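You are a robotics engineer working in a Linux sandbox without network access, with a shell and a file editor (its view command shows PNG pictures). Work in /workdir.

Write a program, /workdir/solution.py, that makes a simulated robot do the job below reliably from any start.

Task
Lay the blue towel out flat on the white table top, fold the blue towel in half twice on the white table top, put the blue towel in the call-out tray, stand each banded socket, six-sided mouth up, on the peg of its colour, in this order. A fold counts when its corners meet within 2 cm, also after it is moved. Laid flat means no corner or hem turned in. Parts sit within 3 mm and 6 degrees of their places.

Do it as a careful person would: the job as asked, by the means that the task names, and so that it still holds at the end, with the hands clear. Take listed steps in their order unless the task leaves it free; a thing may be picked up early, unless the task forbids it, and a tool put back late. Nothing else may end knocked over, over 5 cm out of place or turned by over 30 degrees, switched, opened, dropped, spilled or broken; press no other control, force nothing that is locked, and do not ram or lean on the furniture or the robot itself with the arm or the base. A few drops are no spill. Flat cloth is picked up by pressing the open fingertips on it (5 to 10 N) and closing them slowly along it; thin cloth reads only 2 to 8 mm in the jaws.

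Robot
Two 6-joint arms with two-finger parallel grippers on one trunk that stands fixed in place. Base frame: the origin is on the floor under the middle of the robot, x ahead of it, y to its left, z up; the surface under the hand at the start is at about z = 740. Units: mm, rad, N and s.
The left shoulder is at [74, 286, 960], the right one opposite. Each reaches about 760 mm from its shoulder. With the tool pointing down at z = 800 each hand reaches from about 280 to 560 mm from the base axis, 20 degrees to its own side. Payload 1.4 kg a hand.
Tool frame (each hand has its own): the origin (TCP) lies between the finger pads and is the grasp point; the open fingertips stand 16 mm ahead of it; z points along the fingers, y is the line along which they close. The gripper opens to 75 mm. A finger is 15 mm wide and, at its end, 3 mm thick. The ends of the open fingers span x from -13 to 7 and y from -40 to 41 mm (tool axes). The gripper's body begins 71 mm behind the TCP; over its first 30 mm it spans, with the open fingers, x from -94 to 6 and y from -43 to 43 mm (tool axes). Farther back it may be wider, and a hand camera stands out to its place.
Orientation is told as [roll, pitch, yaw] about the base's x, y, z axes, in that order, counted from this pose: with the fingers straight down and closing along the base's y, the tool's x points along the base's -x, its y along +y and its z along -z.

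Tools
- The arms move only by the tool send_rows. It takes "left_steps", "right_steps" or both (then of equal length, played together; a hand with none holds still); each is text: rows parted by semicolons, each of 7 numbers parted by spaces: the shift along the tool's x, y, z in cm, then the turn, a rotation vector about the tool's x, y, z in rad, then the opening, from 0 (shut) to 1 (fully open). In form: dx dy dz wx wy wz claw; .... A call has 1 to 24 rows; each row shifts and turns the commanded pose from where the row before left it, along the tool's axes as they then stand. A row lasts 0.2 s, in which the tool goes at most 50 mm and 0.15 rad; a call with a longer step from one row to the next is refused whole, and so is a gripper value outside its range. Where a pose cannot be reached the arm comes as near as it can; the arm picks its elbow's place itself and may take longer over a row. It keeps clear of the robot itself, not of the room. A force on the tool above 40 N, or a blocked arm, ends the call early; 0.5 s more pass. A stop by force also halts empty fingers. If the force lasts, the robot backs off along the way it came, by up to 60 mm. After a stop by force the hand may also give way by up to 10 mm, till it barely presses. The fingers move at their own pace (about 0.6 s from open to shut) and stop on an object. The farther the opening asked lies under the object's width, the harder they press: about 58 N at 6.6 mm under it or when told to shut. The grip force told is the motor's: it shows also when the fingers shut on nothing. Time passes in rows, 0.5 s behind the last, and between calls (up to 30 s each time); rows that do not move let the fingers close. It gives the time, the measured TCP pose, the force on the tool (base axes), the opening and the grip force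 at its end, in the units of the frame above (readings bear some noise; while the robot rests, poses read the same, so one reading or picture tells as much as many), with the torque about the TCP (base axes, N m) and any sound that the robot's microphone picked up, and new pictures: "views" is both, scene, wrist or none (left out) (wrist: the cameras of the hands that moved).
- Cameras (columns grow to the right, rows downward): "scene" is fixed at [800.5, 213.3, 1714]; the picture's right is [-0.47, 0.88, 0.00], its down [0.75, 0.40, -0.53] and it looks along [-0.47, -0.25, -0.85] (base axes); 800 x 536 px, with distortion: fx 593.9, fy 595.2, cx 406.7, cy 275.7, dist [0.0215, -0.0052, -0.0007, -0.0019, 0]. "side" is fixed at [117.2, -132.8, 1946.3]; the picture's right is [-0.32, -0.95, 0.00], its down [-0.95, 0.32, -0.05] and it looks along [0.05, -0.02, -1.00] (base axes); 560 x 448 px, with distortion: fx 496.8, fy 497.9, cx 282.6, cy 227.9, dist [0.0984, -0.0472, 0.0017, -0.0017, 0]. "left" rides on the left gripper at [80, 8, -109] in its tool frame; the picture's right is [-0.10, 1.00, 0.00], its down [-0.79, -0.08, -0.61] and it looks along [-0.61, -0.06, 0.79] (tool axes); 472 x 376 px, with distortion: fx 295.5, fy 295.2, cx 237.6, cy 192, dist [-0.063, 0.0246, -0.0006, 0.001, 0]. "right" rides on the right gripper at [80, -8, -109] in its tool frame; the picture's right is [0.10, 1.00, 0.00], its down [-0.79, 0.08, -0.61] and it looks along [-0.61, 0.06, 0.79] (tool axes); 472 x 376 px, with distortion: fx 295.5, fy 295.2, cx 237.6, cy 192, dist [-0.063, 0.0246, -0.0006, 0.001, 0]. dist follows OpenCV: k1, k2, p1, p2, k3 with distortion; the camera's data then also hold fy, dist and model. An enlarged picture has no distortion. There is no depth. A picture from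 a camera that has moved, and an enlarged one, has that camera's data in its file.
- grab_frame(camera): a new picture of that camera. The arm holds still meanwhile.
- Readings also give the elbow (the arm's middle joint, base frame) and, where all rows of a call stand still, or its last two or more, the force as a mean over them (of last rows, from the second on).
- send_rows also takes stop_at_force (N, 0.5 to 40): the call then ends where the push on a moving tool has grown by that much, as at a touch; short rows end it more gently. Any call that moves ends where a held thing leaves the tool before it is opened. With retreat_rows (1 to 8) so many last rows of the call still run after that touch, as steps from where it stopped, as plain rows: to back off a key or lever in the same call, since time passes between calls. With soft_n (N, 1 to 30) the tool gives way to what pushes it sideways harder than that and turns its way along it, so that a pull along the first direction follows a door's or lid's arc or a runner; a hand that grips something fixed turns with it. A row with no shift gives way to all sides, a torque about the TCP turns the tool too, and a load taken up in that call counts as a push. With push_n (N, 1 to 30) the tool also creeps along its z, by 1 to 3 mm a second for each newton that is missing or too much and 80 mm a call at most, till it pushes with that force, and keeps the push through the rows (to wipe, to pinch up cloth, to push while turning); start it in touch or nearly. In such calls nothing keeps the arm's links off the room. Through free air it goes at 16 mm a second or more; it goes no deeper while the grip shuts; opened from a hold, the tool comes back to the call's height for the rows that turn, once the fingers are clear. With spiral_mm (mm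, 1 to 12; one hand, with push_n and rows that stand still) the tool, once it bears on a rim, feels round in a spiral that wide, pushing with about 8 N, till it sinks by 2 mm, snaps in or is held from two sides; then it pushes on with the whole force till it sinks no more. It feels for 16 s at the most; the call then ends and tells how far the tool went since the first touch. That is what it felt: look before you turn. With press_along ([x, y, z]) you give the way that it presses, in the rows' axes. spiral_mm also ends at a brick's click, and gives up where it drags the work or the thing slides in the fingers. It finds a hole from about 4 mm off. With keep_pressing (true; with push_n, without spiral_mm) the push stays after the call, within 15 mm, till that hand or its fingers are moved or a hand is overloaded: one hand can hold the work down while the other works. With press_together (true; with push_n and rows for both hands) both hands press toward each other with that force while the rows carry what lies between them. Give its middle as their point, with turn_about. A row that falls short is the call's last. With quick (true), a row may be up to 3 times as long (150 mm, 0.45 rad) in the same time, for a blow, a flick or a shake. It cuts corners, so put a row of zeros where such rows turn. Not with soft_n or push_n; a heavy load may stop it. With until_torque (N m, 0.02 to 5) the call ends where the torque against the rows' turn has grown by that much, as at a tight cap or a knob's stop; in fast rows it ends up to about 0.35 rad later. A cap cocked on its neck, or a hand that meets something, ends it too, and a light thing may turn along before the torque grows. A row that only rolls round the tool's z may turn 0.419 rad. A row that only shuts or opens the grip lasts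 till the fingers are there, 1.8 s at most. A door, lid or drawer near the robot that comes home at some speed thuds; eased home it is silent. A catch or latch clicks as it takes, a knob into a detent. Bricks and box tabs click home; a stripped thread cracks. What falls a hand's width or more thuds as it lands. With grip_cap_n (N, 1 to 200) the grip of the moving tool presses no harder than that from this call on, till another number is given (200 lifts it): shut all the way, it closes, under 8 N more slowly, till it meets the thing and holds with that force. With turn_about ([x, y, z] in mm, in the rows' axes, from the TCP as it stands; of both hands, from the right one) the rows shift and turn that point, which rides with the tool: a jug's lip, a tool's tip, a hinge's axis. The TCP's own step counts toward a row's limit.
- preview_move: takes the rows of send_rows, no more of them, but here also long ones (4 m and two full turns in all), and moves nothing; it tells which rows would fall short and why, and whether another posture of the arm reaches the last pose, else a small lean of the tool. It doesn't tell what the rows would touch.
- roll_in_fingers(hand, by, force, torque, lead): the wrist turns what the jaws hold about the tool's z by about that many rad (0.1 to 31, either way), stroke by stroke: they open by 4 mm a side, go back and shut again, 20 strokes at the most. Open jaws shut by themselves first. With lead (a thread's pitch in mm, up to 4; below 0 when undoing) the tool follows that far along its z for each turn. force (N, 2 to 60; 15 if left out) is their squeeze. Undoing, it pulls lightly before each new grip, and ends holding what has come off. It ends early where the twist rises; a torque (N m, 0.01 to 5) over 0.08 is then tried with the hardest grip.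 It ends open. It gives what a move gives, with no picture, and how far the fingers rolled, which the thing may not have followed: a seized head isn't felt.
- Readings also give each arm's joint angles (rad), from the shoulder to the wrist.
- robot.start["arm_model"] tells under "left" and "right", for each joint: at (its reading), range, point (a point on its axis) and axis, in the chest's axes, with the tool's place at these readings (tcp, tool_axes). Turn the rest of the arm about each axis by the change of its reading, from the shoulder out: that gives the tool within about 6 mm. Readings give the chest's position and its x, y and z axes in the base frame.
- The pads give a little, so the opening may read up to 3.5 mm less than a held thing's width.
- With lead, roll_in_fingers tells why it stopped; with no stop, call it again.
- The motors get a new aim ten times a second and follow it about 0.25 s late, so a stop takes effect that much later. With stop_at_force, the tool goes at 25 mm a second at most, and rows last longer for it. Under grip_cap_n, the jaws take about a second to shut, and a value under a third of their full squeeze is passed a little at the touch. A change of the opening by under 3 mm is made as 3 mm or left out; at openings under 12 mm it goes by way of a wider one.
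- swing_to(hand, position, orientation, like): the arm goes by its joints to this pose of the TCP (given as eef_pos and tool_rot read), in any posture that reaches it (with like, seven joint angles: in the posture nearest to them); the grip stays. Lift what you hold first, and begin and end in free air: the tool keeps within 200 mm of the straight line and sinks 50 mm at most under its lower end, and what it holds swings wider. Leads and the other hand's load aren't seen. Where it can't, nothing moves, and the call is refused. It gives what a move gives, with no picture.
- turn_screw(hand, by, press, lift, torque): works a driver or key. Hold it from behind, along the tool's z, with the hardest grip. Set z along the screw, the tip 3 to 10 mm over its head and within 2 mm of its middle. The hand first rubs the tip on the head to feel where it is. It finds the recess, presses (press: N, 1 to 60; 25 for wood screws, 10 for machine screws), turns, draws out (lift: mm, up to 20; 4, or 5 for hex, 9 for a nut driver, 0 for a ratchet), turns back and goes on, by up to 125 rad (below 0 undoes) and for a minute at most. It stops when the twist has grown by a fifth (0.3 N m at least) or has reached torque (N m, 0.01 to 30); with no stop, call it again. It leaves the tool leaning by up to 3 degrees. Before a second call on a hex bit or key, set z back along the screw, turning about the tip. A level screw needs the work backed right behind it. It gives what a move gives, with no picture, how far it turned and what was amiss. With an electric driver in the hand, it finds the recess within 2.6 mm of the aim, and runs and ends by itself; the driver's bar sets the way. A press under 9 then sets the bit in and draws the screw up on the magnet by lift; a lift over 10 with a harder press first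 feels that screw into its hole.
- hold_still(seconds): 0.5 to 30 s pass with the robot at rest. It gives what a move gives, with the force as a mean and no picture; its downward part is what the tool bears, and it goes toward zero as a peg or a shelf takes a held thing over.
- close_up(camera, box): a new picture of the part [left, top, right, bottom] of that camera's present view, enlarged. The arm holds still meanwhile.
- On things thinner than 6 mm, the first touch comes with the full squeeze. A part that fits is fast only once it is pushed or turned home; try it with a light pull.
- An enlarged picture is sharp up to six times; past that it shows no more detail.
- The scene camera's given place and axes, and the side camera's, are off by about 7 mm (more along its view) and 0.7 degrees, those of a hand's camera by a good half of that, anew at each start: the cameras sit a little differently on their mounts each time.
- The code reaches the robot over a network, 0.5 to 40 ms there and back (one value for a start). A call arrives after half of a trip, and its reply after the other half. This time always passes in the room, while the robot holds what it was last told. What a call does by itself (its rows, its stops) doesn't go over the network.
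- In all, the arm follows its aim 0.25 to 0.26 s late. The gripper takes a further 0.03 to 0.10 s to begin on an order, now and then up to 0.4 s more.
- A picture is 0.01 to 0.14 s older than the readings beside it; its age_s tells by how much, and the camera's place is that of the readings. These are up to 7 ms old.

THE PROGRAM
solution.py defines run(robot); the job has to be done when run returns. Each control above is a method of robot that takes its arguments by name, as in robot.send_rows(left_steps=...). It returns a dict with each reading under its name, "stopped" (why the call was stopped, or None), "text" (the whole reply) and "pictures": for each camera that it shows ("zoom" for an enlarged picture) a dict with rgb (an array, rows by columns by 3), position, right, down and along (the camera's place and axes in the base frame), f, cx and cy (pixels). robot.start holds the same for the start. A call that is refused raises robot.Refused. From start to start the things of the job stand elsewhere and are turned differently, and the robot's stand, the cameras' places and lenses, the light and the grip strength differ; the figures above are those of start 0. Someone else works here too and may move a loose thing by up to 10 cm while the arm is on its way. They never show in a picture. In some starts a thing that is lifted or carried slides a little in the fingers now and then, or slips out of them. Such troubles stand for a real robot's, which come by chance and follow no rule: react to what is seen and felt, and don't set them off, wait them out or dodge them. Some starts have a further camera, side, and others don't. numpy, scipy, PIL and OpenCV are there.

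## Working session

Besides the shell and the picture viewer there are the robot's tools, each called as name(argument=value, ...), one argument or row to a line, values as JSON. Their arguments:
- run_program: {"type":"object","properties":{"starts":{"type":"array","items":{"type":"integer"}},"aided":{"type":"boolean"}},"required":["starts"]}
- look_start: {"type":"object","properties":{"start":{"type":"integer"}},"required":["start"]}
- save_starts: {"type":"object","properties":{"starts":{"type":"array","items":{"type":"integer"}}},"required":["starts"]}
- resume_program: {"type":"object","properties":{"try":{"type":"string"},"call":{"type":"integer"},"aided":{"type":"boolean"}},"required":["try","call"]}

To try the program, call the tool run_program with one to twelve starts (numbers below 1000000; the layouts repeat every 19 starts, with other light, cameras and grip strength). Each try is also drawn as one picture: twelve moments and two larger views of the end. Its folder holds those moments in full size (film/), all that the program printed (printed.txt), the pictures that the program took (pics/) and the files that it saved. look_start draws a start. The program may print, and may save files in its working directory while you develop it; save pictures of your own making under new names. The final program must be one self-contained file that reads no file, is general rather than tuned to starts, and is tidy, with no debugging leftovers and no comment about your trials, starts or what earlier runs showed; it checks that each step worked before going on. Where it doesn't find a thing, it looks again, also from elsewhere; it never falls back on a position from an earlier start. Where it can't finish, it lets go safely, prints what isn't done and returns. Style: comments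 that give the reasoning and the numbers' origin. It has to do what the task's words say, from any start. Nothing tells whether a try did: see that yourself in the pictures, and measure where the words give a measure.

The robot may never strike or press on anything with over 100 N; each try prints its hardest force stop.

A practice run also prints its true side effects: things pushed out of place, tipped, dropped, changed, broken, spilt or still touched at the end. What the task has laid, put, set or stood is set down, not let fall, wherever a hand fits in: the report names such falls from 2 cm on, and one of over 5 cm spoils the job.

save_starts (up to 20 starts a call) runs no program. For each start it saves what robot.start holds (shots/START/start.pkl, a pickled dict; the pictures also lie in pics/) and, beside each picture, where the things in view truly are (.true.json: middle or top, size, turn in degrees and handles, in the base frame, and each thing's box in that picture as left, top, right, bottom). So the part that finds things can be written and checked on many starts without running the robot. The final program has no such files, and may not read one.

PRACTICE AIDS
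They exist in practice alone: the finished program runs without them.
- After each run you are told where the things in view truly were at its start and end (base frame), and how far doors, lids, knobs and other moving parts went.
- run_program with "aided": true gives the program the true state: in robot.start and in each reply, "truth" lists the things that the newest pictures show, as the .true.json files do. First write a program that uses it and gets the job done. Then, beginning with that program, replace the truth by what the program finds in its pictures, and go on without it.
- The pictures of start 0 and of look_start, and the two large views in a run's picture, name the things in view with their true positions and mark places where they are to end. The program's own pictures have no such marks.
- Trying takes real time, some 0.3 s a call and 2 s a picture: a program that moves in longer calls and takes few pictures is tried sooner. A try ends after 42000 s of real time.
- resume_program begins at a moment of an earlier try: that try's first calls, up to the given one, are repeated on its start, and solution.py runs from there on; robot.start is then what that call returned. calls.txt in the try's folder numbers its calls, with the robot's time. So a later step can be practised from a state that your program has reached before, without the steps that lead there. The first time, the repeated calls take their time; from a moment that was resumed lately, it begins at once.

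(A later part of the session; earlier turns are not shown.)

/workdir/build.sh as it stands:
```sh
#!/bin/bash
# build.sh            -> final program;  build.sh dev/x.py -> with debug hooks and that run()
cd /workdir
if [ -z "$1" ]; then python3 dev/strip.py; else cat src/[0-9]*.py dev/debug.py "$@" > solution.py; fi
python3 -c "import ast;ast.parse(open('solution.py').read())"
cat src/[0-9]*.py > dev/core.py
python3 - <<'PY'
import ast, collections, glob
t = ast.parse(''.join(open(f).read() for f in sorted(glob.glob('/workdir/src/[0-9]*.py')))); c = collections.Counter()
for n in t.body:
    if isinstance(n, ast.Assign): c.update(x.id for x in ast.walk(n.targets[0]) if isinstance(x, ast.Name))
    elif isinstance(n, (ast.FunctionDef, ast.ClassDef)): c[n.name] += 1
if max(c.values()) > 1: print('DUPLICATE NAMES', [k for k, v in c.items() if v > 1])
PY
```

run_program(
  starts=[134,135,136,137,138,140,141,143,145,146,150,151],
  aided=true,
)

```text
start 134: the program ran to its end; ended at 83 s after 54 calls; force stops 0; side effects: none; picture: runs/157_start134/film.png
truly, at the start (base frame, mm): blue towel middle [369.0, -295.0, 761.0], its own corners [[455.0, -197.0, 748.0], [378.0, -284.0, 741.0], [327.0, -428.0, 742.0], [255.0, -271.0, 741.0]], 22% lying open; white table top top [500.0, -470.0, 740.0], turned 90.0 degrees; call-out tray top [479.0, 80.0, 744.0], turned -90.0 degrees; red banded socket middle [251.0, 128.0, 755.0], turned 60.0 degrees; blue banded socket middle [233.0, -102.0, 755.0], turned -81.0 degrees; green banded socket middle [263.0, 217.0, 755.0], turned -73.0 degrees; yellow banded socket middle [205.0, 182.0, 755.0], turned 134.0 degrees; purple banded socket middle [267.0, 45.0, 755.0], turned -121.0 degrees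; orange banded socket middle [230.0, -203.0, 755.0], turned -12.0 degrees; white banded socket middle [200.0, 98.0, 755.0], turned -6.0 degrees; black banded socket middle [190.0, -6.0, 755.0], turned -87.0 degrees; pink banded socket middle [207.0, 271.0, 755.0], turned -130.0 degrees; call-out tray middle [445.0, 80.0, 754.0], turned -90.0 degrees; guide plate middle [276.0, 425.0, 748.0], turned -90.0 degrees
truly, at the end (base frame, mm): blue towel middle [369.0, -295.0, 761.0], its own corners [[455.0, -197.0, 748.0], [378.0, -284.0, 741.0], [327.0, -428.0, 742.0], [255.0, -271.0, 741.0]], 22% lying open; white table top top [500.0, -470.0, 740.0], turned 90.0 degrees; call-out tray top [479.0, 80.0, 744.0], turned -90.0 degrees; red banded socket middle [251.0, 128.0, 755.0], turned 60.0 degrees; blue banded socket middle [233.0, -102.0, 755.0], turned -81.0 degrees; green banded socket middle [263.0, 217.0, 755.0], turned -73.0 degrees; yellow banded socket middle [205.0, 182.0, 755.0], turned 134.0 degrees; purple banded socket middle [267.0, 45.0, 755.0], turned -121.0 degrees; orange banded socket middle [230.0, -203.0, 755.0], turned -12.0 degrees; white banded socket middle [200.0, 98.0, 755.0], turned -6.0 degrees; black banded socket middle [190.0, -6.0, 755.0], turned -87.0 degrees; pink banded socket middle [207.0, 271.0, 755.0], turned -130.0 degrees; rocker arm middle [254.0, 555.0, 745.0], turned -90.0 degrees; rocker arm middle [254.0, 503.0, 745.0], turned -90.0 degrees
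CRASH                                                  ~~~~~~~~~~~~~~~~~~^^   File "solution.py", line 3052, in _dsv     o = _sv(self, park) TypeError: _dsv() takes 1 positional argument but 2 were given

start 135: the program ran to its end; ended at 73 s after 49 calls; force stops 0; side effects: none; picture: runs/157_start135/film.png
truly, at the start (base frame, mm): blue towel middle [380.0, 92.0, 767.0], its own corners [[462.0, 195.0, 753.0], [400.0, 82.0, 741.0], [299.0, -4.0, 742.0], [324.0, 102.0, 741.0]], 16% lying open; white table top top [500.0, -170.0, 740.0], turned 90.0 degrees; call-out tray top [479.0, 380.0, 744.0], turned -90.0 degrees; red banded socket middle [196.0, 150.0, 755.0], turned 7.0 degrees; blue banded socket middle [246.0, 448.0, 755.0], turned 126.0 degrees; green banded socket middle [198.0, 424.0, 755.0], turned -66.0 degrees; yellow banded socket middle [247.0, 383.0, 755.0], turned -179.0 degrees; purple banded socket middle [266.0, 524.0, 755.0], turned -11.0 degrees; orange banded socket middle [204.0, 477.0, 755.0], turned -163.0 degrees; white banded socket middle [264.0, 282.0, 755.0], turned -129.0 degrees; black banded socket middle [193.0, 309.0, 755.0], turned 75.0 degrees; pink banded socket middle [246.0, 113.0, 755.0], turned -145.0 degrees; call-out tray middle [445.0, 380.0, 754.0], turned -90.0 degrees
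truly, at the end (base frame, mm): blue towel middle [380.0, 92.0, 767.0], its own corners [[462.0, 195.0, 753.0], [400.0, 82.0, 741.0], [299.0, -4.0, 742.0], [324.0, 102.0, 741.0]], 16% lying open; white table top top [500.0, -170.0, 740.0], turned 90.0 degrees; call-out tray top [479.0, 380.0, 744.0], turned -90.0 degrees; red banded socket middle [196.0, 150.0, 755.0], turned 7.0 degrees; blue banded socket middle [246.0, 448.0, 755.0], turned 126.0 degrees; green banded socket middle [198.0, 424.0, 755.0], turned -66.0 degrees; yellow banded socket middle [247.0, 383.0, 755.0], turned -179.0 degrees; purple banded socket middle [266.0, 524.0, 755.0], turned -11.0 degrees; orange banded socket middle [204.0, 477.0, 755.0], turned -163.0 degrees; white banded socket middle [264.0, 282.0, 755.0], turned -129.0 degrees; black banded socket middle [193.0, 309.0, 755.0], turned 75.0 degrees; pink banded socket middle [246.0, 113.0, 755.0], turned -145.0 degrees
CRASH                                                  ~~~~~~~~~~~~~~~~~~^^   File "solution.py", line 3052, in _dsv     o = _sv(self, park) TypeError: _dsv() takes 1 positional argument but 2 were given

start 136: the program ran to its end; ended at 83 s after 57 calls; force stops 0; side effects: none; picture: runs/157_start136/film.png
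truly, at the start (base frame, mm): blue towel middle [349.0, -270.0, 767.0], its own corners [[464.0, -217.0, 744.0], [346.0, -264.0, 741.0], [215.0, -301.0, 746.0], [365.0, -208.0, 744.0]], 19% lying open; white table top top [304.0, -474.0, 740.0], turned 45.0 degrees; call-out tray top [678.0, -70.0, 744.0], turned -135.0 degrees; red banded socket middle [345.0, 3.0, 755.0], turned -80.0 degrees; blue banded socket middle [443.0, -1.0, 755.0], turned 161.0 degrees; green banded socket middle [470.0, 32.0, 755.0], turned 156.0 degrees; yellow banded socket middle [523.0, 68.0, 755.0], turned 75.0 degrees; purple banded socket middle [385.0, 51.0, 755.0], turned 124.0 degrees; orange banded socket middle [580.0, 205.0, 755.0], turned -145.0 degrees; white banded socket middle [621.0, 240.0, 755.0], turned -111.0 degrees; black banded socket middle [549.0, 114.0, 755.0], turned -153.0 degrees; pink banded socket middle [533.0, 174.0, 755.0], turned -161.0 degrees; call-out tray middle [654.0, -46.0, 754.0], turned -135.0 degrees
truly, at the end (base frame, mm): blue towel middle [349.0, -270.0, 767.0], its own corners [[464.0, -217.0, 744.0], [346.0, -264.0, 741.0], [215.0, -301.0, 746.0], [365.0, -208.0, 744.0]], 19% lying open; white table top top [304.0, -474.0, 740.0], turned 45.0 degrees; call-out tray top [678.0, -70.0, 744.0], turned -135.0 degrees; red banded socket middle [345.0, 3.0, 755.0], turned -80.0 degrees; blue banded socket middle [443.0, -1.0, 755.0], turned 161.0 degrees; green banded socket middle [470.0, 32.0, 755.0], turned 156.0 degrees; yellow banded socket middle [523.0, 68.0, 755.0], turned 75.0 degrees; purple banded socket middle [385.0, 51.0, 755.0], turned 124.0 degrees; orange banded socket middle [580.0, 205.0, 755.0], turned -145.0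 degrees; white banded socket middle [621.0, 240.0, 755.0], turned -111.0 degrees; black banded socket middle [549.0, 114.0, 755.0], turned -153.0 degrees; pink banded socket middle [533.0, 174.0, 755.0], turned -161.0 degrees; folded orange t-shirt middle [-190.0, -785.0, 769.0], turned -134.0 degrees; folded orange t-shirt middle [-174.0, -793.0, 749.0], turned -136.0 degrees
CRASH                                                  ~~~~~~~~~~~~~~~~~~^^   File "solution.py", line 3052, in _dsv     o = _sv(self, park) TypeError: _dsv() takes 1 positional argument but 2 were given

start 137: the program ran to its end; ended at 71 s after 49 calls; force stops 0; side effects: none; picture: runs/157_start137/film.png
truly, at the start (base frame, mm): blue towel middle [380.0, 97.0, 768.0], its own corners [[454.0, 202.0, 741.0], [396.0, 142.0, 741.0], [325.0, -29.0, 741.0], [334.0, 147.0, 741.0]], 18% lying open; white table top top [500.0, -170.0, 740.0], turned 90.0 degrees; call-out tray top [479.0, 380.0, 744.0], turned -90.0 degrees; red banded socket middle [276.0, 334.0, 755.0], turned 119.0 degrees; blue banded socket middle [195.0, 447.0, 755.0], turned -139.0 degrees; green banded socket middle [250.0, 545.0, 755.0], turned 67.0 degrees; yellow banded socket middle [189.0, 522.0, 755.0], turned -25.0 degrees; purple banded socket middle [280.0, 279.0, 755.0], turned -138.0 degrees; orange banded socket middle [253.0, 83.0, 755.0], turned 83.0 degrees; white banded socket middle [270.0, 443.0, 755.0], turned 101.0 degrees; black banded socket middle [212.0, 318.0, 755.0], turned -84.0 degrees; pink banded socket middle [200.0, 257.0, 755.0], turned -56.0 degrees; call-out tray middle [445.0, 380.0, 754.0], turned -90.0 degrees
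truly, at the end (base frame, mm): blue towel middle [380.0, 97.0, 768.0], its own corners [[454.0, 202.0, 741.0], [396.0, 142.0, 741.0], [325.0, -29.0, 741.0], [334.0, 147.0, 741.0]], 18% lying open; white table top top [500.0, -170.0, 740.0], turned 90.0 degrees; call-out tray top [479.0, 380.0, 744.0], turned -90.0 degrees; red banded socket middle [276.0, 334.0, 755.0], turned 119.0 degrees; blue banded socket middle [195.0, 447.0, 755.0], turned -139.0 degrees; green banded socket middle [250.0, 545.0, 755.0], turned 67.0 degrees; yellow banded socket middle [189.0, 522.0, 755.0], turned -25.0 degrees; purple banded socket middle [280.0, 279.0, 755.0], turned -138.0 degrees; orange banded socket middle [253.0, 83.0, 755.0], turned 83.0 degrees; white banded socket middle [270.0, 443.0, 755.0], turned 101.0 degrees; black banded socket middle [212.0, 318.0, 755.0], turned -84.0 degrees; pink banded socket middle [200.0, 257.0, 755.0], turned -56.0 degrees
CRASH                                                  ~~~~~~~~~~~~~~~~~~^^   File "solution.py", line 3052, in _dsv     o = _sv(self, park) TypeError: _dsv() takes 1 positional argument but 2 were given

start 138: the program ran to its end; ended at 84 s after 58 calls; force stops 0; side effects: none; picture: runs/157_start138/film.png
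truly, at the start (base frame, mm): blue towel middle [336.0, -342.0, 767.0], its own corners [[467.0, -307.0, 747.0], [353.0, -331.0, 741.0], [210.0, -359.0, 741.0], [279.0, -274.0, 741.0]], 17% lying open; white table top top [304.0, -544.0, 740.0], turned 45.0 degrees; call-out tray top [678.0, -141.0, 744.0], turned -135.0 degrees; red banded socket middle [553.0, 62.0, 755.0], turned -154.0 degrees; blue banded socket middle [471.0, -11.0, 755.0], turned -113.0 degrees; green banded socket middle [590.0, 155.0, 755.0], turned 116.0 degrees; yellow banded socket middle [518.0, 34.0, 755.0], turned -24.0 degrees; purple banded socket middle [450.0, 35.0, 755.0], turned 6.0 degrees; orange banded socket middle [547.0, 113.0, 755.0], turned 176.0 degrees; white banded socket middle [410.0, -40.0, 755.0], turned 108.0 degrees; black banded socket middle [384.0, -80.0, 755.0], turned -65.0 degrees; pink banded socket middle [602.0, 74.0, 755.0], turned -143.0 degrees
truly, at the end (base frame, mm): blue towel middle [336.0, -342.0, 767.0], its own corners [[467.0, -307.0, 747.0], [353.0, -331.0, 741.0], [210.0, -359.0, 741.0], [279.0, -274.0, 741.0]], 17% lying open; white table top top [304.0, -544.0, 740.0], turned 45.0 degrees; call-out tray top [678.0, -141.0, 744.0], turned -135.0 degrees; red banded socket middle [553.0, 62.0, 755.0], turned -154.0 degrees; blue banded socket middle [471.0, -11.0, 755.0], turned -113.0 degrees; green banded socket middle [590.0, 155.0, 755.0], turned 116.0 degrees; yellow banded socket middle [518.0, 34.0, 755.0], turned -24.0 degrees; purple banded socket middle [450.0, 35.0, 755.0], turned 6.0 degrees; orange banded socket middle [547.0, 113.0, 755.0], turned 176.0 degrees; white banded socket middle [410.0, -40.0, 755.0], turned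 108.0 degrees; black banded socket middle [384.0, -80.0, 755.0], turned -65.0 degrees; pink banded socket middle [602.0, 74.0, 755.0], turned -143.0 degrees; folded orange t-shirt middle [-190.0, -855.0, 769.0], turned -134.0 degrees; folded orange t-shirt middle [-174.0, -864.0, 749.0], turned -136.0 degrees
CRASH                                                  ~~~~~~~~~~~~~~~~~~^^   File "solution.py", line 3052, in _dsv     o = _sv(self, park) TypeError: _dsv() takes 1 positional argument but 2 were given

start 140: the program ran to its end; ended at 83 s after 58 calls; force stops 0; side effects: none; picture: runs/157_start140/film.png
truly, at the start (base frame, mm): blue towel middle [397.0, -260.0, 768.0], its own corners [[517.0, -193.0, 741.0], [432.0, -250.0, 741.0], [251.0, -316.0, 741.0], [350.0, -186.0, 741.0]], 20% lying open; white table top top [304.0, -474.0, 740.0], turned 45.0 degrees; call-out tray top [678.0, -70.0, 744.0], turned -135.0 degrees; red banded socket middle [430.0, 8.0, 755.0], turned -157.0 degrees; blue banded socket middle [424.0, -40.0, 755.0], turned -175.0 degrees; green banded socket middle [297.0, -60.0, 755.0], turned 97.0 degrees; yellow banded socket middle [515.0, 65.0, 755.0], turned 95.0 degrees; purple banded socket middle [566.0, 163.0, 755.0], turned -68.0 degrees; orange banded socket middle [576.0, 218.0, 755.0], turned 37.0 degrees; white banded socket middle [487.0, 116.0, 755.0], turned -174.0 degrees; black banded socket middle [262.0, -85.0, 755.0], turned -33.0 degrees; pink banded socket middle [656.0, 210.0, 755.0], turned -67.0 degrees; call-out tray middle [654.0, -46.0, 754.0], turned -135.0 degrees
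truly, at the end (base frame, mm): blue towel middle [397.0, -260.0, 768.0], its own corners [[517.0, -193.0, 741.0], [432.0, -250.0, 741.0], [251.0, -316.0, 741.0], [350.0, -186.0, 741.0]], 20% lying open; white table top top [304.0, -474.0, 740.0], turned 45.0 degrees; call-out tray top [678.0, -70.0, 744.0], turned -135.0 degrees; red banded socket middle [430.0, 8.0, 755.0], turned -157.0 degrees; blue banded socket middle [424.0, -40.0, 755.0], turned -175.0 degrees; green banded socket middle [297.0, -60.0, 755.0], turned 97.0 degrees; yellow banded socket middle [515.0, 65.0, 755.0], turned 95.0 degrees; purple banded socket middle [566.0, 163.0, 755.0], turned -68.0 degrees; orange banded socket middle [576.0, 218.0, 755.0], turned 37.0 degrees; white banded socket middle [487.0, 116.0, 755.0], turned -174.0 degrees; black banded socket middle [262.0, -85.0, 755.0], turned -33.0 degrees; pink banded socket middle [656.0, 210.0, 755.0], turned -67.0 degrees; folded orange t-shirt middle [-190.0, -785.0, 769.0], turned -134.0 degrees; folded orange t-shirt middle [-174.0, -793.0, 749.0], turned -136.0 degrees
CRASH                                                  ~~~~~~~~~~~~~~~~~~^^   File "solution.py", line 3052, in _dsv     o = _sv(self, park) TypeError: _dsv() takes 1 positional argument but 2 were given

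start 141: the program ran to its end; ended at 81 s after 54 calls; force stops 0; side effects: none; picture: runs/157_start141/film.png
truly, at the start (base frame, mm): blue towel middle [369.0, -294.0, 766.0], its own corners [[452.0, -183.0, 750.0], [400.0, -260.0, 741.0], [307.0, -410.0, 743.0], [291.0, -250.0, 741.0]], 21% lying open; white table top top [500.0, -470.0, 740.0], turned 90.0 degrees; call-out tray top [479.0, 80.0, 744.0], turned -90.0 degrees; red banded socket middle [274.0, -65.0, 755.0], turned -108.0 degrees; blue banded socket middle [248.0, -102.0, 755.0], turned -54.0 degrees; green banded socket middle [271.0, 199.0, 755.0], turned -170.0 degrees; yellow banded socket middle [279.0, 133.0, 755.0], turned -177.0 degrees; purple banded socket middle [241.0, -177.0, 755.0], turned 36.0 degrees; orange banded socket middle [200.0, 219.0, 755.0], turned -30.0 degrees; white banded socket middle [224.0, -25.0, 755.0], turned 0.0 degrees; black banded socket middle [199.0, 87.0, 755.0], turned -76.0 degrees; pink banded socket middle [265.0, 81.0, 755.0], turned -36.0 degrees; call-out tray middle [445.0, 80.0, 754.0], turned -90.0 degrees
truly, at the end (base frame, mm): blue towel middle [369.0, -294.0, 766.0], its own corners [[452.0, -183.0, 750.0], [400.0, -260.0, 741.0], [307.0, -410.0, 743.0], [291.0, -250.0, 741.0]], 21% lying open; white table top top [500.0, -470.0, 740.0], turned 90.0 degrees; call-out tray top [479.0, 80.0, 744.0], turned -90.0 degrees; red banded socket middle [274.0, -65.0, 755.0], turned -108.0 degrees; blue banded socket middle [248.0, -102.0, 755.0], turned -54.0 degrees; green banded socket middle [271.0, 199.0, 755.0], turned -170.0 degrees; yellow banded socket middle [279.0, 133.0, 755.0], turned -177.0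 degrees; purple banded socket middle [241.0, -177.0, 755.0], turned 36.0 degrees; orange banded socket middle [200.0, 219.0, 755.0], turned -30.0 degrees; white banded socket middle [224.0, -25.0, 755.0], turned 0.0 degrees; black banded socket middle [199.0, 87.0, 755.0], turned -76.0 degrees; pink banded socket middle [265.0, 81.0, 755.0], turned -36.0 degrees; spring retainer middle [225.0, 627.0, 744.0], turned -90.0 degrees; rocker arm middle [254.0, 555.0, 745.0], turned -90.0 degrees; rocker arm middle [254.0, 503.0, 745.0], turned -90.0 degrees; cover nut middle [290.0, 638.0, 745.0], turned -90.0 degrees
CRASH                                                  ~~~~~~~~~~~~~~~~~~^^   File "solution.py", line 3052, in _dsv     o = _sv(self, park) TypeError: _dsv() takes 1 positional argument but 2 were given

start 143: the program ran to its end; ended at 86 s after 57 calls; force stops 0; side effects: none; picture: runs/157_start143/film.png
truly, at the start (base frame, mm): blue towel middle [350.0, -297.0, 763.0], its own corners [[487.0, -258.0, 741.0], [370.0, -281.0, 741.0], [206.0, -329.0, 741.0], [296.0, -232.0, 741.0]], 19% lying open; white table top top [304.0, -474.0, 740.0], turned 45.0 degrees; call-out tray top [678.0, -70.0, 744.0], turned -135.0 degrees; red banded socket middle [410.0, -4.0, 755.0], turned -98.0 degrees; blue banded socket middle [365.0, -23.0, 755.0], turned -93.0 degrees; green banded socket middle [517.0, 54.0, 755.0], turned -172.0 degrees; yellow banded socket middle [438.0, 93.0, 755.0], turned 110.0 degrees; purple banded socket middle [545.0, 158.0, 755.0], turned 43.0 degrees; orange banded socket middle [607.0, 224.0, 755.0], turned -133.0 degrees; white banded socket middle [325.0, -64.0, 755.0], turned -97.0 degrees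; black banded socket middle [715.0, 189.0, 755.0], turned -86.0 degrees; pink banded socket middle [628.0, 180.0, 755.0], turned -93.0 degrees
truly, at the end (base frame, mm): blue towel middle [350.0, -297.0, 763.0], its own corners [[487.0, -258.0, 741.0], [370.0, -281.0, 741.0], [206.0, -329.0, 741.0], [296.0, -232.0, 741.0]], 19% lying open; white table top top [304.0, -474.0, 740.0], turned 45.0 degrees; call-out tray top [678.0, -70.0, 744.0], turned -135.0 degrees; red banded socket middle [410.0, -4.0, 755.0], turned -98.0 degrees; blue banded socket middle [365.0, -23.0, 755.0], turned -93.0 degrees; green banded socket middle [517.0, 54.0, 755.0], turned -172.0 degrees; yellow banded socket middle [438.0, 93.0, 755.0], turned 110.0 degrees; purple banded socket middle [545.0, 158.0, 755.0], turned 43.0 degrees; orange banded socket middle [607.0, 224.0, 755.0], turned -133.0 degrees; white banded socket middle [325.0, -64.0, 755.0], turned -97.0 degrees; black banded socket middle [715.0, 189.0, 755.0], turned -86.0 degrees; pink banded socket middle [628.0, 180.0, 755.0], turned -93.0 degrees; folded orange t-shirt middle [-190.0, -785.0, 769.0], turned -134.0 degrees; folded orange t-shirt middle [-174.0, -793.0, 749.0], turned -136.0 degrees
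CRASH                                                  ~~~~~~~~~~~~~~~~~~^^   File "solution.py", line 3052, in _dsv     o = _sv(self, park) TypeError: _dsv() takes 1 positional argument but 2 were given

start 145: the program ran to its end; ended at 73 s after 49 calls; force stops 0; side effects: none; picture: runs/157_start145/film.png
truly, at the start (base frame, mm): blue towel middle [446.0, -1.0, 765.0], its own corners [[441.0, 145.0, 741.0], [458.0, 29.0, 741.0], [435.0, -140.0, 743.0], [379.0, 11.0, 741.0]], 20% lying open; white table top top [500.0, -170.0, 740.0], turned 90.0 degrees; call-out tray top [479.0, 380.0, 744.0], turned -90.0 degrees; red banded socket middle [198.0, 245.0, 755.0], turned -116.0 degrees; blue banded socket middle [268.0, 368.0, 755.0], turned 98.0 degrees; green banded socket middle [259.0, 501.0, 755.0], turned -94.0 degrees; yellow banded socket middle [227.0, 342.0, 755.0], turned -7.0 degrees; purple banded socket middle [256.0, 294.0, 755.0], turned -161.0 degrees; orange banded socket middle [275.0, 412.0, 755.0], turned 100.0 degrees; white banded socket middle [226.0, 136.0, 755.0], turned -1.0 degrees; black banded socket middle [210.0, 528.0, 755.0], turned 87.0 degrees; pink banded socket middle [220.0, 445.0, 755.0], turned -68.0 degrees; call-out tray middle [445.0, 380.0, 754.0], turned -90.0 degrees; guide plate middle [276.0, 725.0, 748.0], turned -90.0 degrees
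truly, at the end (base frame, mm): blue towel middle [446.0, -1.0, 765.0], its own corners [[441.0, 145.0, 741.0], [458.0, 29.0, 741.0], [435.0, -140.0, 743.0], [379.0, 11.0, 741.0]], 20% lying open; white table top top [500.0, -170.0, 740.0], turned 90.0 degrees; call-out tray top [479.0, 380.0, 744.0], turned -90.0 degrees; red banded socket middle [198.0, 245.0, 755.0], turned -116.0 degrees; blue banded socket middle [268.0, 368.0, 755.0], turned 98.0 degrees; green banded socket middle [259.0, 501.0, 755.0], turned -94.0 degrees; yellow banded socket middle [227.0, 342.0, 755.0], turned -7.0 degrees; purple banded socket middle [256.0, 294.0, 755.0], turned -161.0 degrees; orange banded socket middle [275.0, 412.0, 755.0], turned 100.0 degrees; white banded socket middle [226.0, 136.0, 755.0], turned -1.0 degrees; black banded socket middle [210.0, 528.0, 755.0], turned 87.0 degrees; pink banded socket middle [220.0, 445.0, 755.0], turned -68.0 degrees
CRASH                                                  ~~~~~~~~~~~~~~~~~~^^   File "solution.py", line 3052, in _dsv     o = _sv(self, park) TypeError: _dsv() takes 1 positional argument but 2 were given

start 146: the program ran to its end; ended at 85 s after 59 calls; force stops 0; side effects: none; picture: runs/157_start146/film.png
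truly, at the start (base frame, mm): blue towel middle [362.0, -282.0, 760.0], its own corners [[497.0, -248.0, 755.0], [409.0, -260.0, 741.0], [243.0, -347.0, 742.0], [333.0, -198.0, 741.0]], 23% lying open; white table top top [304.0, -474.0, 740.0], turned 45.0 degrees; call-out tray top [678.0, -70.0, 744.0], turned -135.0 degrees; red banded socket middle [608.0, 201.0, 755.0], turned 121.0 degrees; blue banded socket middle [469.0, 46.0, 755.0], turned -42.0 degrees; green banded socket middle [338.0, -8.0, 755.0], turned -171.0 degrees; yellow banded socket middle [526.0, 123.0, 755.0], turned -68.0 degrees; purple banded socket middle [464.0, 126.0, 755.0], turned -116.0 degrees; orange banded socket middle [631.0, 239.0, 755.0], turned 50.0 degrees; white banded socket middle [596.0, 149.0, 755.0], turned -78.0 degrees; black banded socket middle [512.0, 65.0, 755.0], turned -125.0 degrees; pink banded socket middle [541.0, 192.0, 755.0], turned 120.0 degrees
truly, at the end (base frame, mm): blue towel middle [362.0, -282.0, 760.0], its own corners [[497.0, -248.0, 755.0], [409.0, -260.0, 741.0], [243.0, -347.0, 742.0], [333.0, -198.0, 741.0]], 23% lying open; white table top top [304.0, -474.0, 740.0], turned 45.0 degrees; call-out tray top [678.0, -70.0, 744.0], turned -135.0 degrees; red banded socket middle [608.0, 201.0, 755.0], turned 121.0 degrees; blue banded socket middle [469.0, 46.0, 755.0], turned -42.0 degrees; green banded socket middle [338.0, -8.0, 755.0], turned -171.0 degrees; yellow banded socket middle [526.0, 123.0, 755.0], turned -68.0 degrees; purple banded socket middle [464.0, 126.0, 755.0], turned -116.0 degrees; orange banded socket middle [631.0, 239.0, 755.0], turned 50.0 degrees; white banded socket middle [596.0, 149.0, 755.0],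 turned -78.0 degrees; black banded socket middle [512.0, 65.0, 755.0], turned -125.0 degrees; pink banded socket middle [541.0, 192.0, 755.0], turned 120.0 degrees; folded orange t-shirt middle [-190.0, -785.0, 769.0], turned -134.0 degrees; folded orange t-shirt middle [-174.0, -793.0, 749.0], turned -136.0 degrees
CRASH                                                  ~~~~~~~~~~~~~~~~~~^^   File "solution.py", line 3052, in _dsv     o = _sv(self, park) TypeError: _dsv() takes 1 positional argument but 2 were given

start 150: the program ran to its end; ended at 83 s after 54 calls; force stops 0; side effects: none; picture: runs/157_start150/film.png
truly, at the start (base frame, mm): blue towel middle [382.0, -293.0, 764.0], its own corners [[462.0, -197.0, 751.0], [392.0, -272.0, 741.0], [321.0, -413.0, 741.0], [302.0, -257.0, 741.0]], 20% lying open; white table top top [500.0, -470.0, 740.0], turned 90.0 degrees; call-out tray top [479.0, 80.0, 744.0], turned -90.0 degrees; red banded socket middle [253.0, 41.0, 755.0], turned -97.0 degrees; blue banded socket middle [278.0, -74.0, 755.0], turned 67.0 degrees; green banded socket middle [230.0, 132.0, 755.0], turned 171.0 degrees; yellow banded socket middle [274.0, -8.0, 755.0], turned 77.0 degrees; purple banded socket middle [225.0, -157.0, 755.0], turned 81.0 degrees; orange banded socket middle [199.0, 216.0, 755.0], turned -63.0 degrees; white banded socket middle [270.0, 86.0, 755.0], turned -98.0 degrees; black banded socket middle [190.0, 113.0, 755.0], turned -104.0 degrees; pink banded socket middle [250.0, 256.0, 755.0], turned -133.0 degrees; call-out tray middle [445.0, 80.0, 754.0], turned -90.0 degrees
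truly, at the end (base frame, mm): blue towel middle [382.0, -293.0, 764.0], its own corners [[462.0, -197.0, 751.0], [392.0, -272.0, 741.0], [321.0, -413.0, 741.0], [302.0, -257.0, 741.0]], 20% lying open; white table top top [500.0, -470.0, 740.0], turned 90.0 degrees; call-out tray top [479.0, 80.0, 744.0], turned -90.0 degrees; red banded socket middle [253.0, 41.0, 755.0], turned -97.0 degrees; blue banded socket middle [278.0, -74.0, 755.0], turned 67.0 degrees; green banded socket middle [230.0, 132.0, 755.0], turned 171.0 degrees; yellow banded socket middle [274.0, -8.0, 755.0], turned 77.0 degrees; purple banded socket middle [225.0, -157.0, 755.0], turned 81.0 degrees; orange banded socket middle [199.0, 216.0, 755.0], turned -63.0 degrees; white banded socket middle [270.0, 86.0, 755.0], turned -98.0 degrees; black banded socket middle [190.0, 113.0, 755.0], turned -104.0 degrees; pink banded socket middle [250.0, 256.0, 755.0], turned -133.0 degrees; guide plate middle [276.0, 425.0, 748.0], turned -90.0 degrees
CRASH                                                  ~~~~~~~~~~~~~~~~~~^^   File "solution.py", line 3052, in _dsv     o = _sv(self, park) TypeError: _dsv() takes 1 positional argument but 2 were given

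start 151: the program ran to its end; ended at 74 s after 49 calls; force stops 0; side effects: none; picture: runs/157_start151/film.png
truly, at the start (base frame, mm): blue towel middle [402.0, 44.0, 766.0], its own corners [[470.0, 172.0, 748.0], [417.0, 75.0, 742.0], [349.0, -57.0, 741.0], [312.0, 34.0, 742.0]], 17% lying open; white table top top [500.0, -170.0, 740.0], turned 90.0 degrees; call-out tray top [479.0, 380.0, 744.0], turned -90.0 degrees; red banded socket middle [213.0, 310.0, 755.0], turned -66.0 degrees; blue banded socket middle [194.0, 202.0, 755.0], turned 137.0 degrees; green banded socket middle [208.0, 358.0, 755.0], turned 32.0 degrees; yellow banded socket middle [263.0, 506.0, 755.0], turned -116.0 degrees; purple banded socket middle [242.0, 582.0, 755.0], turned 47.0 degrees; orange banded socket middle [277.0, 432.0, 755.0], turned -107.0 degrees; white banded socket middle [254.0, 385.0, 755.0], turned -157.0 degrees; black banded socket middle [270.0, 276.0, 755.0], turned -53.0 degrees; pink banded socket middle [215.0, 156.0, 755.0], turned 176.0 degrees; call-out tray middle [445.0, 380.0, 754.0], turned -90.0 degrees; guide plate middle [276.0, 725.0, 748.0], turned -90.0 degrees
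truly, at the end (base frame, mm): blue towel middle [402.0, 44.0, 766.0], its own corners [[470.0, 172.0, 748.0], [417.0, 75.0, 742.0], [349.0, -57.0, 741.0], [312.0, 34.0, 742.0]], 17% lying open; white table top top [500.0, -170.0, 740.0], turned 90.0 degrees; call-out tray top [479.0, 380.0, 744.0], turned -90.0 degrees; red banded socket middle [213.0, 310.0, 755.0], turned -66.0 degrees; blue banded socket middle [194.0, 202.0, 755.0], turned 137.0 degrees; green banded socket middle [208.0, 358.0, 755.0], turned 32.0 degrees; yellow banded socket middle [263.0, 506.0, 755.0], turned -116.0 degrees; purple banded socket middle [242.0, 582.0, 755.0], turned 47.0 degrees; orange banded socket middle [277.0, 432.0, 755.0], turned -107.0 degrees; white banded socket middle [254.0, 385.0, 755.0], turned -157.0 degrees; black banded socket middle [270.0, 276.0, 755.0], turned -53.0 degrees; pink banded socket middle [215.0, 156.0, 755.0], turned 176.0 degrees
CRASH                                                  ~~~~~~~~~~~~~~~~~~^^   File "solution.py", line 3052, in _dsv     o = _sv(self, park) TypeError: _dsv() takes 1 positional argument but 2 were given
```

```bash
cd /workdir; cat dev/p57.py; grep -n "_sv\b\|_dsv" dev/debug.py
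```

```text
_run = run
_T = Towel.__init__
def _dT(self, shop):
    save_state(shop.rig, Dbg.cal, edge=vars(shop.edge), lane=vars(shop.lane), sockets=shop.sockets); print('towel begins at', Dbg.n, 't%.0f' % shop.rig.reply['clock'], 'lane', fmt(shop.lane.origin), fmt(shop.lane.out, 2), shop.lane.depth)
    Dbg.verbose = True; Dbg.shop = shop; _T(self, shop)
Towel.__init__ = _dT
_L = Laying.lay_out
def _dL(self, anew):
    o = _L(self, anew); metrics('flat', self); return o
Laying.lay_out = _dL
STOP_AT = 640
Shop.out_of_time = lambda self, share=1.0: share > 0.6 and self.rig.reply['clock'] > STOP_AT
_S = Sockets.stand_all
Sockets.stand_all = lambda self: _S(self) if self.rig.reply['clock'] < 0 else []
@guarded
def run(robot):
    _run(robot); Dbg.rig.look('scene')
    print('RES end t%.0f' % Dbg.rig.reply['clock'], 'wall %.0f' % (time.time() - Dbg.t0), loud=True)
_sv = Cloth.survey
def _dsv(self, park=True):
    o = _sv(self, park)
    if self.rig.reply['clock'] > 735: raise GiveUp('stop')
    return o
Cloth.survey = _dsv
94:_sv = Cloth.survey
95:def _dsv(self, **k):
96:    o = _sv(self, **k); print('survey at', Dbg.n, len(o)); true_corners(); return o
97:Cloth.survey = _dsv
```

```bash
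cd /workdir; sed -i 's/_dsv/_stop_survey/g; s/\b_sv\b/_plain_survey/g; s/def _stop_survey(self, park=True)/def _stop_survey(self, **k)/; s/_plain_survey(self, park)/_plain_survey(self, **k)/' dev/p57.py; tail -7 dev/p57.py; grep -n "survey(" src/*.py; ./build.sh dev/p57.py; cd dev; python3 smoke.py; grep -n "^_[A-Za-z]* *=\|^def _" debug.py p57.py | awk -F: '{print $3}' | awk '{print $1,$2}' | sort | uniq -d
```

```text
    print('RES end t%.0f' % Dbg.rig.reply['clock'], 'wall %.0f' % (time.time() - Dbg.t0), loud=True)
_plain_survey = Cloth.survey
def _stop_survey(self, **k):
    o = _plain_survey(self, **k)
    if self.rig.reply['clock'] > 735: raise GiveUp('stop')
    return o
Cloth.survey = _stop_survey
src/60_towel.py:36:    def survey(self, park=True):
src/62_lay.py:35:            outlines = self.survey()
src/62_lay.py:283:        outlines = self.survey(park=False)
src/64_fold.py:170:            outline = self.survey()[0]
src/72_sockets.py:74:    def survey(self, wanted):
src/74_handle.py:210:                self.survey([k])
src/74_handle.py:227:            self.survey(waiting)
src/80_job.py:65:    sockets.survey(range(9))
src/80_job.py:69:    swept = cv2.convexHull(np.float32(np.vstack([Cloth(shop).survey()[0].rim, corners])[:, :2]))
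undefined ['a', 'b', 'k', 'way', 'x', 'xs', 'y', 'ys', 'z', 'zs']
attrs []
reached first call
```

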